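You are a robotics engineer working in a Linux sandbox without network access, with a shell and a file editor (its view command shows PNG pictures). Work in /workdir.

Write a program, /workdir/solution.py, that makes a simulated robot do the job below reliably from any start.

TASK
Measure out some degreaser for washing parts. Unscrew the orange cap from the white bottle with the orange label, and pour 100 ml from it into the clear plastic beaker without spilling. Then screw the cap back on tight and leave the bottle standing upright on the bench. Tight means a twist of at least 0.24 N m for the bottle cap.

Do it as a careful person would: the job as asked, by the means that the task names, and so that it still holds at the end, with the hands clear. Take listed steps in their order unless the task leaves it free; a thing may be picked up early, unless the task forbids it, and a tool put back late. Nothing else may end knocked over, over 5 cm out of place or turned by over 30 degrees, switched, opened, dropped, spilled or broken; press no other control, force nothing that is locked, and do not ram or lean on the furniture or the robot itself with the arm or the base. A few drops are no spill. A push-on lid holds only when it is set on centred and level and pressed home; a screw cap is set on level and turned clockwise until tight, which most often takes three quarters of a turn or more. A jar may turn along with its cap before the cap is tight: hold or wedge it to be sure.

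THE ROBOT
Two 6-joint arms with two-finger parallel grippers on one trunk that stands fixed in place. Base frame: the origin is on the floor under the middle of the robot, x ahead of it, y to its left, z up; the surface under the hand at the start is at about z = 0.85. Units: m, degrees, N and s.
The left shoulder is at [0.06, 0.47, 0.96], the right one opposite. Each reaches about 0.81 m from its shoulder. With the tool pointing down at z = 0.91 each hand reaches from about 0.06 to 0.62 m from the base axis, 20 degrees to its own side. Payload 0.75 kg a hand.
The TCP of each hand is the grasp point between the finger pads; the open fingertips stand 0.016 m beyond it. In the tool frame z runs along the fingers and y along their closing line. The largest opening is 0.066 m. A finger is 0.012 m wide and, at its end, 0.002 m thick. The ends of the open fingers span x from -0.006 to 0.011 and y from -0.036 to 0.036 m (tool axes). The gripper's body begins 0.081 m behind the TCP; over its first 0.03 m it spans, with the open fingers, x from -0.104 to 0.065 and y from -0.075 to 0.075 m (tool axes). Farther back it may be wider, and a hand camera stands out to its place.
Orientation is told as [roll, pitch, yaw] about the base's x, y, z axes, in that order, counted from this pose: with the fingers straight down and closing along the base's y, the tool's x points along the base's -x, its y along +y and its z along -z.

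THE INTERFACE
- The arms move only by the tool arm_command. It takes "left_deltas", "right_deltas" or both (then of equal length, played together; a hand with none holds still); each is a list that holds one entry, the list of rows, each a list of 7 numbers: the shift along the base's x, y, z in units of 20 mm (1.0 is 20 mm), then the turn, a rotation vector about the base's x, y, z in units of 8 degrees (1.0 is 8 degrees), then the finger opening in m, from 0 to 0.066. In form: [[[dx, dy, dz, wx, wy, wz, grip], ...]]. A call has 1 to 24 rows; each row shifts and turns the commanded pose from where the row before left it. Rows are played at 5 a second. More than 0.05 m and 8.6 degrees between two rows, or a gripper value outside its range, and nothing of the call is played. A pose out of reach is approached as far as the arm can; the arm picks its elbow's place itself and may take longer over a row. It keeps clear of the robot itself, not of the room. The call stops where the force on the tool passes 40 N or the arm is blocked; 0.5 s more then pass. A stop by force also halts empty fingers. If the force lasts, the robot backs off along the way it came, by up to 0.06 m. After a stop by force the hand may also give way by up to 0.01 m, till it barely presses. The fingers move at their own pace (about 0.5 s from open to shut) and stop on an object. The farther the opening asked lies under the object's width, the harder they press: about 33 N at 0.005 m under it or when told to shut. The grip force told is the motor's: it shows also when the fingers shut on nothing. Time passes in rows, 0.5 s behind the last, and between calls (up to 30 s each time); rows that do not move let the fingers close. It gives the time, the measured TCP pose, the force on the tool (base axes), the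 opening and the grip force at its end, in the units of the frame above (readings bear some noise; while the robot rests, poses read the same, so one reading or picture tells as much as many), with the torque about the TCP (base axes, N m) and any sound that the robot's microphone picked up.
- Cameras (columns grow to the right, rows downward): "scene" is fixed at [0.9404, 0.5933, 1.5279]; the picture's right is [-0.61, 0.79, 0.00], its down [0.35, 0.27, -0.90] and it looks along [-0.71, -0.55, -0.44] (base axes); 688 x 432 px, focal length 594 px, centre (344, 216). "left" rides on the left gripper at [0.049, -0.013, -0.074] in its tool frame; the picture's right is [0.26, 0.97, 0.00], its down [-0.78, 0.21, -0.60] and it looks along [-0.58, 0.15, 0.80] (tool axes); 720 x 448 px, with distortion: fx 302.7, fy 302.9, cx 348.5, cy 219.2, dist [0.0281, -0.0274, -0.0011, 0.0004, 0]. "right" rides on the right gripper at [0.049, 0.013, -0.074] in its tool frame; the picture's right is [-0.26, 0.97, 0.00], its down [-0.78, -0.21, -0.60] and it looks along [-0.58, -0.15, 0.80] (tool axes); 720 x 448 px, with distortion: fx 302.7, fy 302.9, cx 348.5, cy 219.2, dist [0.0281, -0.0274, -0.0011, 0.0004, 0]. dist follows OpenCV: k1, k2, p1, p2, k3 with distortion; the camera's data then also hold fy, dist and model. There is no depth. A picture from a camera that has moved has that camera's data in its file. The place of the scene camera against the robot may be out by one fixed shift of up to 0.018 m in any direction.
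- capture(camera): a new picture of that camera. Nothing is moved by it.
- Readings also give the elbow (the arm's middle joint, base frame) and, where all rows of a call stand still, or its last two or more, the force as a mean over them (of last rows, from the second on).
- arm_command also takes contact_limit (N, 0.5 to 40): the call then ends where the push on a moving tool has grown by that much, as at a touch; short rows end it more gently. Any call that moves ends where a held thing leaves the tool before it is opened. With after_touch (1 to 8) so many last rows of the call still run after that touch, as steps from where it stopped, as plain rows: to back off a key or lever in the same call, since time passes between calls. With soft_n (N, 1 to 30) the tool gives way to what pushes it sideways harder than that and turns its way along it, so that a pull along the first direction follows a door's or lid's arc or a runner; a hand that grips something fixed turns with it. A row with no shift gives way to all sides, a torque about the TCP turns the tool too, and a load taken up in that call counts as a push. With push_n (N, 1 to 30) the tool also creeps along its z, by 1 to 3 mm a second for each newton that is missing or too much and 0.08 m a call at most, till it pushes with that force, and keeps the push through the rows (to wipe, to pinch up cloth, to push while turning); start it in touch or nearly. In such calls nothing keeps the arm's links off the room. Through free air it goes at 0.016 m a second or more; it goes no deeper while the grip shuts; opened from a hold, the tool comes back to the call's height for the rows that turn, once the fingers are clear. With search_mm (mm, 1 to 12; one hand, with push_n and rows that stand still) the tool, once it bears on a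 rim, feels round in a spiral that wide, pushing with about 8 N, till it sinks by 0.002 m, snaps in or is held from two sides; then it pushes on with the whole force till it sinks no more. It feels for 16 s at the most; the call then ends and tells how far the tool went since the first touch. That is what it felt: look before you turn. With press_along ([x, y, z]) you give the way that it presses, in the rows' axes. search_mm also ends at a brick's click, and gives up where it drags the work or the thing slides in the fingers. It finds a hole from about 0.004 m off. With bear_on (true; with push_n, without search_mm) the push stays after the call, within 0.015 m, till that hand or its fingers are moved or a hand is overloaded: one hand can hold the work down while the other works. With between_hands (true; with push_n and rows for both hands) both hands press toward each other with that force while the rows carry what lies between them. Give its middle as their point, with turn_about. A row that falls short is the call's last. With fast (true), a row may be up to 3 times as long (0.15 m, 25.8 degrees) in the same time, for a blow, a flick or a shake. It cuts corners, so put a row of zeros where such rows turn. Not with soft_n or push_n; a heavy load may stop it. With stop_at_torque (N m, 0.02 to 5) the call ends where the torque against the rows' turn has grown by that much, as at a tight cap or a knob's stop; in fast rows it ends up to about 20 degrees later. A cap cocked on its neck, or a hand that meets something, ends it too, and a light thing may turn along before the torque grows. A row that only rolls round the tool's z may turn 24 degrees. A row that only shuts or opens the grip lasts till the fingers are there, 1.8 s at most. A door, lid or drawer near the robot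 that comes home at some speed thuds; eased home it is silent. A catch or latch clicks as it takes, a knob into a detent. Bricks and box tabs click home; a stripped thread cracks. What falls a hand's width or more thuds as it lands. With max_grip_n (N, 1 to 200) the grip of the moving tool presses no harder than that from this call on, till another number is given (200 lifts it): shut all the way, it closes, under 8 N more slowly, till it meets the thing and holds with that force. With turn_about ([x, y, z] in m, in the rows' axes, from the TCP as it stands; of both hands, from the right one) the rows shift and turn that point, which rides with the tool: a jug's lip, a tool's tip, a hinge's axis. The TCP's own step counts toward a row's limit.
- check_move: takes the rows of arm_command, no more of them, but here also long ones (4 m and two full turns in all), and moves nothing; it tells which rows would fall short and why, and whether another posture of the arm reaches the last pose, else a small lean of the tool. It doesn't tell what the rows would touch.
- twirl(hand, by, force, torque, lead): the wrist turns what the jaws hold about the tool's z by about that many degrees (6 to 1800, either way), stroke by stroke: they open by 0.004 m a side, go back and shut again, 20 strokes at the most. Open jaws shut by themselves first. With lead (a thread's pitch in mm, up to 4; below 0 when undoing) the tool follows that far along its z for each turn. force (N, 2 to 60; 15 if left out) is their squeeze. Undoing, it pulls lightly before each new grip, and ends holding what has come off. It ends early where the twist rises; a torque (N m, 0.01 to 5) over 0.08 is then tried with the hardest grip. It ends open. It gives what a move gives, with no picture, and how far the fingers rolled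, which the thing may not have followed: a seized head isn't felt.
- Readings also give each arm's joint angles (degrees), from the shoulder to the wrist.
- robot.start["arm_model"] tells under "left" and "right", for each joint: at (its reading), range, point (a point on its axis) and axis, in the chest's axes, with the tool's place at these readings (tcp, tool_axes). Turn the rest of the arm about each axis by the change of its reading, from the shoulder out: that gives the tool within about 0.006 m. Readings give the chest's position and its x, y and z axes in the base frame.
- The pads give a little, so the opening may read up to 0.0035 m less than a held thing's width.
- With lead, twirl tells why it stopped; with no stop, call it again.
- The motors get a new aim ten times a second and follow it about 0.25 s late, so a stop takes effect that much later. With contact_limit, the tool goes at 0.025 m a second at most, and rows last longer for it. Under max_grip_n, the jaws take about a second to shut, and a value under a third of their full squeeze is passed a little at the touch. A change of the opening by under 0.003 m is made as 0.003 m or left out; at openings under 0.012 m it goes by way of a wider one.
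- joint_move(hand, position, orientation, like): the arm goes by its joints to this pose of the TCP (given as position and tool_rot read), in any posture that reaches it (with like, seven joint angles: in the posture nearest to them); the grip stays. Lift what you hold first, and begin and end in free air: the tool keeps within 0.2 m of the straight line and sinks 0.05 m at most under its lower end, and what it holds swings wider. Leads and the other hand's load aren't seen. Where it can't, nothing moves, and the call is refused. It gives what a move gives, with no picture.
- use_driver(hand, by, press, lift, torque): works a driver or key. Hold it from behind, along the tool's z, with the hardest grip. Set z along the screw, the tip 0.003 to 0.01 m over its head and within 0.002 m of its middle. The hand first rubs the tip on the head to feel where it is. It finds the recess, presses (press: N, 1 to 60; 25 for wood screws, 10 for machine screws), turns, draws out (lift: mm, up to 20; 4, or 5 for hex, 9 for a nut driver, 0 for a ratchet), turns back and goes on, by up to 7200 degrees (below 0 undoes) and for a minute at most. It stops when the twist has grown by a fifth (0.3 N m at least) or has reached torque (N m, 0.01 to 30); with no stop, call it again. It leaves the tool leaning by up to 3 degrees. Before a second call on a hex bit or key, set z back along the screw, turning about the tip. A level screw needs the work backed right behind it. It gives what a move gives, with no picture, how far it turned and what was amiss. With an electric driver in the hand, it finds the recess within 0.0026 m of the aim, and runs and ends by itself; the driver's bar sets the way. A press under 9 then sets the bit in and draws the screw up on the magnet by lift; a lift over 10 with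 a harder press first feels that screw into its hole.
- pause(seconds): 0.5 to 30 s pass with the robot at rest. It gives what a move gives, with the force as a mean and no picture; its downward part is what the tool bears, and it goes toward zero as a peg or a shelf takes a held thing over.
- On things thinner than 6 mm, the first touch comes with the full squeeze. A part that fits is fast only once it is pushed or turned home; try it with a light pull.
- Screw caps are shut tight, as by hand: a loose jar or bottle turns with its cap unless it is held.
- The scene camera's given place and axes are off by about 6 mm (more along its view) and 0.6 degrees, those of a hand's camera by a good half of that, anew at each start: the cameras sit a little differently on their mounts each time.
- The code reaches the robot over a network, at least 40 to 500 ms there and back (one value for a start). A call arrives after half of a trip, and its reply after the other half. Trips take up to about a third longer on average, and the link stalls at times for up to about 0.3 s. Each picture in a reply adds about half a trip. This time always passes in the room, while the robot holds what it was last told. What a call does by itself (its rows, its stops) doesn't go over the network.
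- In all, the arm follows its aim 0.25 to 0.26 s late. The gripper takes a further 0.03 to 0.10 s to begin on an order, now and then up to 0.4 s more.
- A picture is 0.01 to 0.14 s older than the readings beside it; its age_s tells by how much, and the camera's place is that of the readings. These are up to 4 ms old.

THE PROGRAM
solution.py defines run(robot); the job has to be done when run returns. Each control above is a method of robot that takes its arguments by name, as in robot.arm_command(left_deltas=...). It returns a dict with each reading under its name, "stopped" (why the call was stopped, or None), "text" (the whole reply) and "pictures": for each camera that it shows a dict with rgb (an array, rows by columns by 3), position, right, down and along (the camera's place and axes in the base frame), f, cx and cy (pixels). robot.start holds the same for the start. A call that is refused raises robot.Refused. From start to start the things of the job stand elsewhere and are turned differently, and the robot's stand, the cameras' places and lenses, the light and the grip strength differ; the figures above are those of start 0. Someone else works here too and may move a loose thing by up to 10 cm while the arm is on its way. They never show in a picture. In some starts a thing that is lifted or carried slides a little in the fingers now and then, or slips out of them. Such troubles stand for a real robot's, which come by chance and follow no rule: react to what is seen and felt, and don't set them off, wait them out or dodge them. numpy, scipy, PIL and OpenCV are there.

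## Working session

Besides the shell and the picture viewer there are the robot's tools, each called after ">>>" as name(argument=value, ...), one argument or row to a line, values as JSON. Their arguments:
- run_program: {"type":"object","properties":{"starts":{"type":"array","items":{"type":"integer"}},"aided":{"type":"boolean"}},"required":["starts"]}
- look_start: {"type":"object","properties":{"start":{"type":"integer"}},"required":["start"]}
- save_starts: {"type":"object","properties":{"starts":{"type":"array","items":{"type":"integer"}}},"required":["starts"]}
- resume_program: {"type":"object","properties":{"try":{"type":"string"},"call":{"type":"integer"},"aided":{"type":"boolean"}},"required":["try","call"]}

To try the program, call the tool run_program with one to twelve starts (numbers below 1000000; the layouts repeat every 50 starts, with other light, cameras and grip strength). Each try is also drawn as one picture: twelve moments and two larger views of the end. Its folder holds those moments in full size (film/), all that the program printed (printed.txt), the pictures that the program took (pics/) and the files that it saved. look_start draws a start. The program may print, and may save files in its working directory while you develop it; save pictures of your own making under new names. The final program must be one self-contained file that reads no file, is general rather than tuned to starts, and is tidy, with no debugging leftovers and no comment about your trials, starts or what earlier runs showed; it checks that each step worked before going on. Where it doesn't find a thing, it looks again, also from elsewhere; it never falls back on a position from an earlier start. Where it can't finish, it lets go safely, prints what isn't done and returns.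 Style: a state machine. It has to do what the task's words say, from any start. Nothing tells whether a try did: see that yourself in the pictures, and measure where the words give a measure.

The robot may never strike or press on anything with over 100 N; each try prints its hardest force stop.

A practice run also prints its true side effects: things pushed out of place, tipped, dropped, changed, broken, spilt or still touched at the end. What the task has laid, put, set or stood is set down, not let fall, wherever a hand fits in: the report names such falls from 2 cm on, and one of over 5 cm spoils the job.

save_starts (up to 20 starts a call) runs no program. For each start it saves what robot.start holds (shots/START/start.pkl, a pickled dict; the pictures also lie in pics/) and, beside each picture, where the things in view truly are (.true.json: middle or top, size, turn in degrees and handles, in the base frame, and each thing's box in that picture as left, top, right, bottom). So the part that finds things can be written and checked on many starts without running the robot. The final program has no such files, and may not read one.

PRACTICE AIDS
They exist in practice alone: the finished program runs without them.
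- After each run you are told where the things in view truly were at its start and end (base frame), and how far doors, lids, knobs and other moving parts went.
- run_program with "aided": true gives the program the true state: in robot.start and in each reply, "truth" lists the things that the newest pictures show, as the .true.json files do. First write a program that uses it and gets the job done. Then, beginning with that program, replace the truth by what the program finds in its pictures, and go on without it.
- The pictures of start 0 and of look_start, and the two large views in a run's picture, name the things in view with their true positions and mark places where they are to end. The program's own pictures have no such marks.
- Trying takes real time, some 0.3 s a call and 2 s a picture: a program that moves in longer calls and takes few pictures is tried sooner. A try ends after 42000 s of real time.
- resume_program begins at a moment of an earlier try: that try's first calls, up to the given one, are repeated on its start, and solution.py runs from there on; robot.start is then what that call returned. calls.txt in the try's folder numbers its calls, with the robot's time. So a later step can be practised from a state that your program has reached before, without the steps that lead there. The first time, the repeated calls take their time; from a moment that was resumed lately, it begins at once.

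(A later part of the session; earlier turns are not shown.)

```bash
cd /workdir && wc -l src/* && cat src/g_job.py
```

```text
  115 src/a_head.py
  261 src/b_view.py
  281 src/c_find.py
   29 src/d_level.py
  251 src/e_arms.py
  147 src/f_plan.py
  819 src/g_job.py
 1903 total


# ---------------------------------------------------------------- the job

WRIST_END, CAP_GRIP, CAP_PLAY, LOOSE_PLAY, MOST_LEAN = 165, 0.001, 0.0025, 0.0018, 8.0
BODY_WIDTHS, BOTTLE_WIDTHS, CAP_WIDTHS = (0.056, 0.0655), (0.022, 0.0655), (0.026, 0.037)
SAFE_TILT, LAST_TILT, PULSE, STOP_LAG = 58.0, 106.0, 5.0, 1.8
HOOK_TILT, HOOK_SHIFT = 8.0, 0.0045
TIGHT, FIRM = 0.29, 0.36
WATCH_RAY = (-0.25, 0.05, 1.0)
WATCHES = (((0.26, 0.34, 1.26), (0.45, 0.03, 0.93)), ((0.30, 0.20, 1.28), (0.45, -0.20, 0.90)),
           ((0.28, 0.40, 1.30), (0.45, 0.18, 0.93)), ((0.38, 0.28, 1.22), (0.42, -0.08, 0.90)))
MOST_VISITS = {"survey": 6, "fetch": 2, "straddle": 12, "regrip": 6, "bring": 24, "unscrew": 6, "seat": 5, "tighten": 7, "let_go": 3}
MOST_POURS = 5


class Job:
    """The state machine. Each state is a method that checks its own work and returns the next state.

    Each arm reads the same spot differently. Places are kept as the right arm reads them.
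    """

    def __init__(self, robot):
        self.rig = Rig(robot)
        self.left, self.right = self.rig.left, self.rig.right
        self.visits = Counter()
        self.bench = BENCH            # its height as the scene camera sees it
        self.bottle = None            # the bottle where it stands, or last stood
        self.beaker_at = None         # the middle of the beaker's rim
        self.edge = None              # the x of the bench's front edge
        self.to_room = np.zeros(3)    # from the right arm's places to the scene camera's
        self.to_left = None           # from the right arm's places to the left arm's
        self.azimuth = None           # from where the right hand holds the standing bottle
        self.held = None              # the bottle in the right tool's frame
        self.girth = None             # the opening with which it was taken; it shrinks as the bottle comes to lean
        self.aloft = self.stood = False  # whether it is off the bench, and whether it has been brought to a stand
        self.cap = None               # the cap in the left tool's frame, told as the bottle that it would close
        self.mouth = None             # the bottle as the left camera last saw it
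        self.beaker = None            # the beaker as the left camera last saw it
        self.rim = None               # where the rim has proved to be while pouring
        self.way = None               # from where the right hand pours
        self.tilt = self.reached = 0.0  # the bottle's tilt now, and when it last poured
        self.dry = 0.0                # the tint of the beaker's wall before anything went in
        self.level = self.volume = 0.0  # what the beaker last showed, and last showed at rest
        self.flow = 0.0
        self.turned, self.idle = 0.0, 0.0  # how far the cap is screwed on, and the twist while it turned freely
        self.opened = self.dosed = self.tight = self.standing = False

    def run(self):
        state = self.survey
        while state:
            name = state.__name__
            self.visits[name] += 1
            if self.visits[name] > MOST_VISITS.get(name, 12):
                self.give_up()
                break
            try:
                state = state()
            except Setback as setback:
                print(f"{name}: {setback}")
                state = self.take_stock
        self.report()

    @property
    def to_pour(self):
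        """After too many failed pours the bottle is at least closed again."""
        return not self.dosed and self.visits["carry"] < MOST_POURS

    @property
    def unmoved(self):
        """Whether the capped bottle stands as it was found. Once carried it may lean, and is no mark to measure from."""
        return not (self.opened or self.aloft or self.stood)

    # ------------------------------------------------------------ looking

    def watch(self, number=0):
        """Takes the left hand up and out of the way, to where it overlooks the bench."""
        eye, point = WATCHES[number]
        goal = gazing(np.array(eye), point, WATCH_RAY, (-1, 0, 0))
        if norm(goal.p - self.left.pose.p) > 0.03:
            self.left.swing_to(goal)

    def park(self):
        """Takes the left hand to its side, first up and back from what it is close to."""
        left, way = self.left, PARK.p - self.left.pose.p
        if norm(way) > 0.04:
            with suppress(Setback):
                left.go(left.pose.shifted(0.2 * way + np.clip(1.09 - left.pose.p[2], 0, 0.06) * UP), 0.02, 0.02, 2)
            left.swing_to(PARK)

    def views(self):
        """Pictures to search in, from ever more places."""
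        yield self.rig.scene()
        for number in range(len(WATCHES)):
            self.watch(number)
            yield self.left.look()
            if number % 2:
                yield self.rig.scene()

    def find_both(self, view, near=None):
        """The capped bottle and the beaker, or None for each. The scene camera tells distance best by the bench's height."""
        bottle, beaker = find_bottle(view) if self.unmoved else None, find_beaker(view, near)
        if view.on_hand:
            return bottle, beaker
        if bottle and beaker:
            self.bench = (bottle.p[2] + beaker.p[2]) / 2
        return bottle and grounded(view, bottle, CAP_MIDDLE, self.bench), beaker and grounded(view, beaker, RIM, self.bench)

    def survey(self):
        self.watch()
        self.stood, bottle, beaker, gap = False, None, None, None
        for view in self.views():
            seen, seen_beaker = self.find_both(view)
            bottle, beaker, gap = bottle or seen, beaker or seen_beaker, gap or seen and edge_gap(view, seen)
            if bottle and beaker and gap:
                self.bottle = Pose([*(bottle.at(CAP_MIDDLE) - self.to_room)[:2], BENCH])
                self.beaker_at, self.edge = beaker.at(RIM) - self.to_room, self.bottle.p[0] - gap
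                self.watch()
                return self.approach
        missing = "the bottle" if bottle is None else "the beaker" if beaker is None else "the bench's edge"
        raise Setback(f"{missing} is not to be seen")

    def look_round(self):
        """Looks where the beaker and the bench's edge are, measured from the bottle. What is hidden is taken to have stayed."""
        measured = False
        for look in (self.rig.scene, self.left.look):
            view = look()
            bottle, beaker = self.find_both(view, self.beaker_at + self.to_room)
            shift = self.to_room
            if bottle and norm((bottle.at(CAP_MIDDLE) - self.bottle.at(CAP_MIDDLE))[:2]) < 0.07:
                shift, gap = (bottle.at(CAP_MIDDLE) - self.bottle.at(CAP_MIDDLE)) * [1, 1, 0], edge_gap(view, bottle)
                if gap and not measured and abs(self.bottle.p[0] - gap - self.edge) < 0.05:
                    self.edge, measured = self.bottle.p[0] - gap, True
            if not view.on_hand:
                self.beaker_at, self.to_room = self.beaker_at + self.to_room - shift, shift
            if beaker:
                self.beaker_at = beaker.at(RIM) - shift
                if measured or not self.unmoved:
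                    return

    # ------------------------------------------------------------ taking the bottle

    def hover(self, azimuth, height, back, within):
        """Brings the right hand to a place by the bottle and looks. Returns how far the top was from where it was thought."""
        cap = self.bottle.at(CAP_MIDDLE)
        goal = side_grip(cap, azimuth, cap[2] - BENCH - CAP_MIDDLE + height, back)
        self.right.go(goal.turned(swing(UP, self.bottle.axis)), 0.02 if back else 0.01, within, 6)
        seen = (track_open_bottle if self.opened else track_bottle)(self.right.look(), self.bottle)
        if seen is None:
            raise Setback("the right hand does not see the bottle")
        self.bottle = seen if back < 0.1 else Pose(seen.at(CAP_MIDDLE) - CAP_MIDDLE * UP)
        return norm(seen.at(CAP_MIDDLE) - cap)

    def approach(self):
        """Looks at the bottle from well before it and chooses the way to it."""
        if self.right.read("joint angles")[5] > 0:
            self.right.flip_to(Pose([0.42, -0.27, 1.11], pointing(28, 0)))
        straight = bearing(self.bottle.p - SHOULDER["right"]) - 8
        self.right.go(side_grip(self.bottle.p, straight, 0.245, 0.2), 0.04, 0.02)
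        self.hover(straight, 0.18, 0.2, 0.008)
        if not self.choose_way():
            return self.fetch
        return self.straddle if self.hover(self.azimuth, 0.175, 0.08, 0.004) < 0.025 else self.approach

    def choose_way(self):
        self.look_round()
        way = berth(self.bottle.p, self.beaker_at)
        if way:
            self.azimuth = way[1]
        return way is not None

    def fetch(self):
        """Where the right hand has no way to the bottle, the left one carries it by its cap to a better place."""
        left, seen = self.left, Pose([*(self.bottle.p + self.to_room)[:2], BENCH])
        shift = (stand_for(self.bottle.p, self.beaker_at, self.edge, self.to_room)[0] - self.bottle.p) * [1, 1, 0]
        axes = cap_grip(seen.p, seen.p + shift)
        left.swing_to(before_cap(seen, axes))
        for back in (0.04, 0.02, 0.0, 0.0):
            seen = self.sight_cap(seen)
            left.go(Pose(seen.at(CAP_TOP - 0.004) - back * axes[:, 2], axes), 0.008, 0.002)
        left.grip(0.0)
        if not left.holds(CAP_WIDTHS):
            raise Setback("the left hand missed the cap")
        left.rise(0.018)
        left.go(left.pose.shifted(shift), 0.012, 0.008)
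        left.land()
        self.free_left()
        left.go(left.pose.shifted(-0.06 * axes[:, 2]), 0.015, 0.02, 1)
        return self.survey

    def straddle(self):
        """The bottle is as wide as the open fingers, so they go round its neck and slide down over the shoulder."""
        if not self.opened and not self.choose_way():
            return self.approach
        miss = self.hover(self.azimuth, 0.175, 0.08, 0.004)
        if miss > 0.012:
            return self.straddle if miss < 0.03 or self.opened else self.approach
        self.hover(self.azimuth, 0.170, 0.0, 0.003)
        for _ in range(3):
            if self.hover(self.azimuth, 0.150, 0.0, 0.0015) < 0.002:
                break
        return self.grasp

    def grasp(self):
        right = self.right
        start, neck = right.pose, self.bottle.at(0.150)
        for drop in (0.023, 0.150 - GRIP_HEIGHT):
            right.go(Pose(neck - drop * UP, start.R), 0.005, 0.003, 3)
        return self.shut_right()

    def lean(self):
        """How far, and which way, the top of the bottle leans while the right hand holds it on the bench."""
        tool, capped = self.right.pose, not self.opened
        seen = find_leaning(self.rig.scene(), tool.p + self.to_room + (self.bench - self.bottle.p[2]) * UP, self.held.p[0], capped)
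        if seen is None:
            held = find_hold(self.right.look(), capped)
            seen = held and tool @ held
        return np.degrees(np.arcsin(seen.axis * [1, 1, 0])) if seen else np.zeros(3)

    def regrip(self):
        """Rights the bottle on its foot and lets it stand free, to take it anew."""
        print("the bottle has shifted in the fingers")
        right, last = self.right, math.inf
        right.ease(-0.005)
        for _ in range(4):
            lean = self.lean()
            if not 0.7 * MOST_LEAN < norm(lean) < last - 2:
                break
            right.nudge(-np.radians(lean) * self.held.p[0], pace=0.004)
            last = norm(lean)
        self.note_standing()
        self.withdraw_right()
        return self.straddle

    def shut_right(self):
        right, self.held = self.right, None
        right.ease(0.008)
        right.grip(0.0)
        if not right.holds(BODY_WIDTHS) or right.pose.p[2] > self.bottle.p[2] + GOOD_GRIP:
            raise Setback("the right hand has no good hold of the bottle")
        self.girth = right.width
        self.note_standing()
        return self.bring

    def note_standing(self):
        """Takes the bottle to stand on the bench between the right fingers."""
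        pose, floor = self.right.pose, self.bottle.p[2]
        self.aloft, self.held = False, grip_at(pose.p[2] - floor)
        self.bottle = Pose([*(pose @ self.held).p[:2], floor], self.bottle.R)

    def check_hold(self):
        """Whether the right fingers are still on the bottle's body. Up on its shoulder, their opening tells how high."""
        if not self.right.holds(BOTTLE_WIDTHS):
            raise Setback("the bottle is not in the right hand")
        if not self.right.holds(BODY_WIDTHS):
            self.held = grip_at(np.interp(self.right.width, (0.030, BODY_WIDTHS[0]), (0.168, 0.140)))
        return self.right.holds(BODY_WIDTHS)

    def shifted(self):
        """Whether the standing bottle has slid or turned in the right fingers since they took it."""
        if self.held.p[0] > GOOD_GRIP or self.right.width < self.girth - 0.0018:
            return True
        return self.stood and self.visits["regrip"] < 3 and norm(self.lean()) > MOST_LEAN

    def need_hold(self):
        if not self.check_hold() or self.held.p[0] > HIGHEST_GRIP:
            raise Setback("the bottle has slid down too far")

    # ------------------------------------------------------------ moving the bottle

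    def clearance(self, tool):
        """How far the right hand and the bottle in it would be from the beaker."""
        return gap_to(self.beaker_at, tool.place(np.vstack([HAND_SHAPE, self.held.place(surface(BODY))])))

    def lift(self):
        """Takes the bottle off the bench. Far out the shoulder is too weak for that, so the bottle is slid in first."""
        arm, height, self.aloft = self.right, self.right.pose.p[2], True
        for _ in range(7):
            inward = bearing(SHOULDER["right"] - arm.pose.p)
            ways = [0.016 * heading(inward + off) for off in (0, 25, -25, 50, -50)]
            ways = [way for way in ways if self.clearance(arm.pose.shifted(way)) > 0.01
                    and (way[0] > -0.003 or arm.pose.p[0] + way[0] > self.edge + LEAST_GAP)]
            while (strain(arm.pose) < 1 or not ways) and arm.aim.p[2] - arm.pose.p[2] < 0.06:
                if not arm.nudge(0.012 * UP, pace=0.006):
                    break
                if arm.pose.p[2] > height + 0.008:
                    return
            self.need_hold()
            if not ways:
                break
            arm.ease(0.03)
            arm.nudge(ways[0], pace=0.004)
        raise Setback("the right arm does not lift the bottle")

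    def haul(self, goal, pace):
        """Carries the bottle through free air. The stretched arm's friction may read as a push, so a stop is not final."""
        for _ in range(3):
            with suppress(Setback):
< truncated lines 308-497 >
..., as one picture shows both."""
        self.beaker = Pose([*(self.beaker_at + self.to_room)[:2], BENCH])
        self.left.swing_to(lookout(self.beaker.at(0.075), 0.37, 36))
        if self.sight_beaker(self.past_cap(), 0.045):
            return self.follow_beaker
        for tilt in (20, 40, SAFE_TILT):
            self.tilt = tilt
            self.right.go(self.over_beaker(tilt, 0.025), 0.012, 0.008, 2)
        self.held = find_hold(self.right.look(), False) or self.held
        self.need_hold()
        sightings, still = 0, 0.015
        for elevation in (30, 37, 25, 33):
            view = self.past_cap()
            if self.sight_beaker(view, still):
                return self.follow_beaker
            if self.sight_spout(view, *((0.015, 0.04) if sightings else (0.06, 0.025))):
                self.right.go(self.over_beaker(self.tilt), 0.008, 0.004)
                sightings, still = sightings + 1, 0.015
                if sightings == 2:
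                    break
            else:
                self.left.go(lookout(self.beaker.at(0.075), 0.35, elevation), 0.012, 0.006)
                still = 0.03
        if not sightings:
            raise Setback("the left hand does not see the bottle's mouth")
        self.left.go(lookout(self.beaker.at(0.035), 0.27, 33), 0.012, 0.006)
        view = self.past_cap()
        if self.sight_beaker(view, 0.03):
            raise Setback("the beaker was moved")
        if self.level:
            return self.resume
        self.dry = wall_tint(view, self.beaker)
        return self.pour

    def follow_beaker(self):
        print("the beaker was moved")
        self.set_upright()
        self.park()
        self.way = pour_way(self.rim, self.held, self.edge)
        self.haul(self.over_beaker(0, 0.035), 0.012)
        return self.take_aim

    def tip(self, tilt):
        """Rolls the bottle to some tilt and keeps its mouth over the beaker."""
        miss = self.over_beaker(tilt).p - self.right.pose.p
        spin, self.tilt = (self.tilt - tilt) * self.right.aim.axis, tilt
        if not self.right.nudge(miss * (norm(miss) > 0.005), spin, 0.01):
            raise Setback("the right arm was stopped while pouring")

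    def rock(self, spins):
        """Tilts the bottle by the wrist alone, by so many degrees in each row."""
        if not self.right.follow([(np.zeros(3), -spin * self.right.aim.axis) for spin in spins]):
            raise Setback("the right arm was stopped while pouring")
        self.tilt += sum(spins)

    def gauge(self):
        """Reads the level, and keeps track of the beaker and the bottle's mouth."""
        view = self.past_cap(0)
        self.need_hold()
        if self.sight_beaker(view, 0.012):
            raise Setback("the beaker was moved")
        volume = volume_of(wall_tint(view, self.beaker) - self.dry)
        self.level = volume or self.level
        self.sight_spout(view, 0.012, 0.035)
        return volume

    def pour(self):
        """Tilts on while the level rises too slowly. The stream makes waves, so it is stopped well short of the dose."""
        marks, unread = [], 0
        now = tipped_at = self.rig.time
        while self.tilt < LAST_TILT:
            volume = self.gauge()
            tilt = self.reached = self.tilt
            cycle, now = self.rig.time - now, self.rig.time
            unread = unread + 1 if marks and not volume else 0
            self.flow = 8.0
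            if volume:
                marks = [mark for mark in marks if mark[0] > now - 6.5] + [(now, volume)]
                if len(marks) > 2:
                    times, volumes = np.transpose(marks)
                    self.flow, volume = np.polyfit(times - now, volumes, 1)
            if unread > 1 or volume + (STOP_LAG + cycle) * np.clip(self.flow, 3.5, 10) > DOSE - 8:
                self.rock([-PULSE / 2] * 2)
                return self.top_up
            if not marks:
                tilt, tipped_at = tilt + max((88 - tilt) / 8, min(0.6 * cycle, 1.1)), now
            elif self.flow < 2.4 and now > tipped_at + 5:
                tilt, tipped_at = tilt + 1, now
            self.tip(tilt)
        raise Setback("the bottle gives no more")

    def resume(self):
        """Goes on with a pour that was broken off, from a little short of its tilt."""
        goal, self.flow = self.reached - PULSE - 1.5, 0.0
        while self.tilt < goal:
            self.tip(min(self.tilt + 4, goal))
            self.gauge()
        return self.top_up

    def top_up(self):
        """Reads the calm level and adds what is missing in pulses. 'gain' is what a pulse of full length is thought to give."""
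        gain, share = 3.2 * np.clip(self.flow, 4, 10), 0.0
        for _ in range(14):
            self.rig.call("pause", seconds=2.0)
            volume = self.gauge()
            if volume < self.volume - 15:
                raise Setback("the level is not to be read")
            if share:
                gain = max(0.6 * (volume - self.volume) / share, 0.5 * gain)
            self.volume, missing = volume, DOSE - volume
            if missing < 2:
                self.dosed = True
                return self.put_back
            if missing > 40:
                self.tip(self.tilt + PULSE)
                return self.pour
            self.tip(self.tilt + np.clip((missing - gain) / 18, 0.3 * (gain < missing), 1))
            rows = int(np.clip(16 * missing / max(gain, 7) - 2, 0, 14))
            share, self.reached = (rows + 2) / 16, self.tilt + PULSE
            self.rock([PULSE / 5] * 5 + [0] * rows + [-PULSE / 5] * 5)
        raise Setback("the level does not reach the dose")

    def set_upright(self):
        """The right hand needs room for this, so the left one leaves as soon as nothing can run out."""
        for tilt in (75, 66, SAFE_TILT, 40, 20, 0):
            if tilt < self.tilt:
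                if tilt < SAFE_TILT:
                    self.park()
                self.right.go(self.over_beaker(tilt, min(0.001 * (85 - tilt), 0.03)), 0.012, 0.008, 2)
                self.tilt = tilt

    def put_back(self):
        self.set_upright()
        self.park()
        return self.bring

    # ------------------------------------------------------------ putting the cap on

    def over_mouth(self, lift):
        """The left tool's pose with the cap in line with the bottle and so far over its seat."""
        cap = self.left.pose @ self.cap
        tool = self.left.pose.turned(swing(cap.axis, self.mouth.axis), cap.at(CAP_MIDDLE))
        return tool.shifted(self.mouth.at(CAP_MIDDLE + lift) - cap.at(CAP_MIDDLE))

    def cap_gap(self):
        """How high the cap in the left hand is over its seat."""
        return float((self.left.pose @ self.cap).at(CAP_MIDDLE)[2] - self.mouth.at(CAP_MIDDLE)[2])

    def offer(self):
        """Brings the cap over the mouth, with the wrist wound back. Each further try looks from another side."""
        left, self.mouth = self.left, Pose(self.bottle.p + self.to_left)
        azimuth = bearing(self.mouth.p - SHOULDER["left"])
        aside = 0.02 * heading(110 * self.visits["offer"]) * (self.visits["offer"] > 1)
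        left.swing_to(Pose(self.mouth.at(CAP_TOP + 0.075) - 0.015 * heading(azimuth) + aside, pointing(azimuth, 82, -WRIST_END + 15)))
        left.roll(left.wrist - WRIST_END)
        self.sight_mouth(0.03)
        left.go(self.over_mouth(0.045), 0.012, 0.004)
        self.sight_mouth(0.008)
        self.to_left = self.mouth.at(CAP_TOP) - CAP_TOP * UP - self.bottle.p
        return self.seat

    def hook(self, low):
        """Lowers the cap aslant, with its skirt beyond one side of the neck, draws it back against the neck and levels it."""
        left = self.left
        goal = self.over_mouth(0.022)
        goal = goal.turned(turn(HOOK_TILT * np.cross(UP, low)), (goal @ self.cap).at(CAP[0][0])).shifted(HOOK_SHIFT * low)
        left.go(goal, 0.008, 0.002)
        left.steer(goal.p - left.pose.p)
        left.nudge((0.007 - self.cap_gap()) * UP, pace=0.003)
        left.rub(-0.010 * low, 0.003)
        goal = self.over_mouth(self.cap_gap() - 0.008)
        left.nudge(goal.p - left.pose.p, turn_of(goal.R @ left.pose.R.T), 0.003)

    def seat(self):
        """Gets the cap down over the neck. Where it stays on the rim, the next try is from another side."""
        left = self.left
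        for attempt in range(3):
            left.roll(left.wrist - WRIST_END)
            left.go(self.over_mouth(0.028), 0.008, 0.002)
            self.sight_mouth(0.005)
            self.hook(heading(bearing(left.pose.p - SHOULDER["left"]) + 90 + 120 * attempt))
            self.past_cap()
            if self.cap_gap() < 0.0075:
                self.opened, self.turned = False, 0.0
                askew = norm(self.cap.at(CAP_MIDDLE)[:2]) > 0.003 or angle(self.cap.axis, -UP) > 4
                return self.retake if askew else self.tighten
            left.rise(0.012)
        raise Setback("the cap does not go onto the neck")

    def retake(self):
        self.take_cap(WRIST_END)
        self.left.ease(-0.002)
        return self.tighten

    def tighten(self):
        """Screws the cap down till the twist rises, then on in small steps till it is firm or the wrist is at its end."""
        left, start, free = self.left, self.left.wrist, True
        if not self.turned:
            left.roll(40, 0.0004)
            self.idle = float(np.clip(left.twist, 0.03, 0.08))
            free = left.roll(160, 0.0015, 14, stop_at_torque=0.2)
        if free:
            left.roll(left.wrist + WRIST_END - 12, 0.0008, 2.5, stop_at_torque=0.12)
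        twists, twist = [0.0], 0.0
        while left.wrist > -WRIST_END - 5 and twist < FIRM and len(twists) < 20:
            left.roll(1.5)
            twists.append(left.twist - self.idle)
            twist = np.mean(twists[-2:])
        self.turned += start - left.wrist
        if not left.holds(CAP_WIDTHS):
            raise Setback("the left hand slipped off the cap")
        if twist > (TIGHT if len(twists) == 20 else FIRM):
            return self.inspect
        if max(twists) < 0.1 and self.pull_cap():
            print("the cap has not taken its thread")
            return self.offer
        return self.retake

    def inspect(self):
        """A cap that has jammed on its thread is as hard to turn as a tight one, but stands higher."""
        left = self.left
        guess = left.pose @ self.cap
        left.grip(OPEN)
        view = left.look()
        self.mouth = track_cap(view, guess) or guess
        self.tight = self.turned > 150 and cap_play(view, self.mouth) < LOOSE_PLAY
        if not self.tight and self.visits["inspect"] < 3:
            print("the cap has jammed on its thread")
            return self.unscrew
        left.grip(0.0)
        return self.let_go

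    # ------------------------------------------------------------ letting go

    def free_left(self):
        """Opens the left hand and takes it up from the bottle."""
        left, self.cap = self.left, None
        left.grip(OPEN)
        if left.pose.p[2] < BENCH + CAP_TOP + 0.06:
            left.go(left.pose.shifted(0.06 * UP), 0.012, 0.01)

    def raise_right(self, height):
        """Opens the right hand and lets it slide up the bottle to some height over its foot."""
        self.right.grip(OPEN)
        self.right.rise(self.bottle.p[2] + height - self.right.pose.p[2])
        self.held = None

    def withdraw_right(self):
        right = self.right
        if norm((right.pose.p - self.bottle.p)[:2]) < 0.06:
            self.raise_right(0.163)
            right.go(right.pose.shifted(0.03 * UP - 0.1 * right.pose.axis), 0.015, 0.03, 1)

    def let_go(self):
        """The open right fingers still rub on the bottle, so the left hand holds it down while they slide off upward."""
        with suppress(Setback):
            self.raise_right(0.138)
        self.free_left()
        self.withdraw_right()
        seen = self.sight_cap(Pose(self.bottle.p + self.to_left))
        self.standing = angle(seen.axis, UP) < 15
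        self.left.swing_to(PARK)
        return None

    # ------------------------------------------------------------ setbacks

    def take_stock(self):
        """Stops any flow, sees what each hand still holds and goes on with what is left to do."""
        left, right = self.left, self.right
        if self.held and right.opening == 0 and not right.holds(BOTTLE_WIDTHS):
            print("the bottle has slipped from the right hand")
            self.bottle = Pose([*right.pose.p[:2], self.bottle.p[2]])
            self.held, self.aloft, self.stood, self.tilt = None, False, False, 0.0
        if self.tilt > 70:
            self.rock([-4] * 3)
        self.set_upright()
        if self.tight:
            return self.let_go
        if self.opened and not left.holds(CAP_WIDTHS):
            print("the cap has slipped from the left hand")
            return self.give_up
        if not self.opened:
            if self.held is None and left.holds(CAP_WIDTHS):
                left.land()
            self.free_left()
        if self.held:
            return self.put_back if right.opening == 0 else self.shut_right
        if self.bottle:
            self.withdraw_right()
        return self.straddle if self.opened else self.survey

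    def lay_cap(self):
        left, rest = self.left, np.array([self.edge + 0.1, 0.33, BENCH])
        azimuth = bearing(rest - SHOULDER["left"])
        left.go(left.pose.shifted(0.05 * UP), 0.012, 0.015)
        left.swing_to(Pose(rest + 0.2 * UP, pointing(azimuth, 88)))
        left.go(Pose(rest + 0.06 * UP, pointing(azimuth, 88)), 0.015, 0.008)
        left.land()
        left.ease(0.012)

    def give_up(self):
        """Sets down what the hands hold and takes them away."""
        with suppress(Setback):
            if self.aloft:
                self.put_back()
        with suppress(Setback):
            if self.aloft:
                self.set_down()
        with suppress(Setback):
            if self.opened and self.left.holds(CAP_WIDTHS):
                self.lay_cap()
        with suppress(Setback):
            if self.held and not self.aloft:
                self.raise_right(0.138)
        with suppress(Setback):
            self.free_left()
            self.park()
        with suppress(Setback):
            if self.bottle and not self.held:
                self.withdraw_right()

    def report(self):
        checks = ((self.dosed, f"the dose is not poured (about {self.level:.0f} ml are in the beaker)"),
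                  (self.volume < 1.1 * DOSE, f"too much was poured (about {self.volume:.0f} ml)"),
                  (self.tight, "the cap is not screwed back on tight"),
                  (self.standing, "the bottle was not seen standing free"))
        faults = [text for good, text in checks if not good]
        print("Not done: " + "; ".join(faults) if faults else f"Done: about {self.volume:.0f} ml poured, cap tight, bottle standing")


def run(robot):
    Job(robot).run()
```

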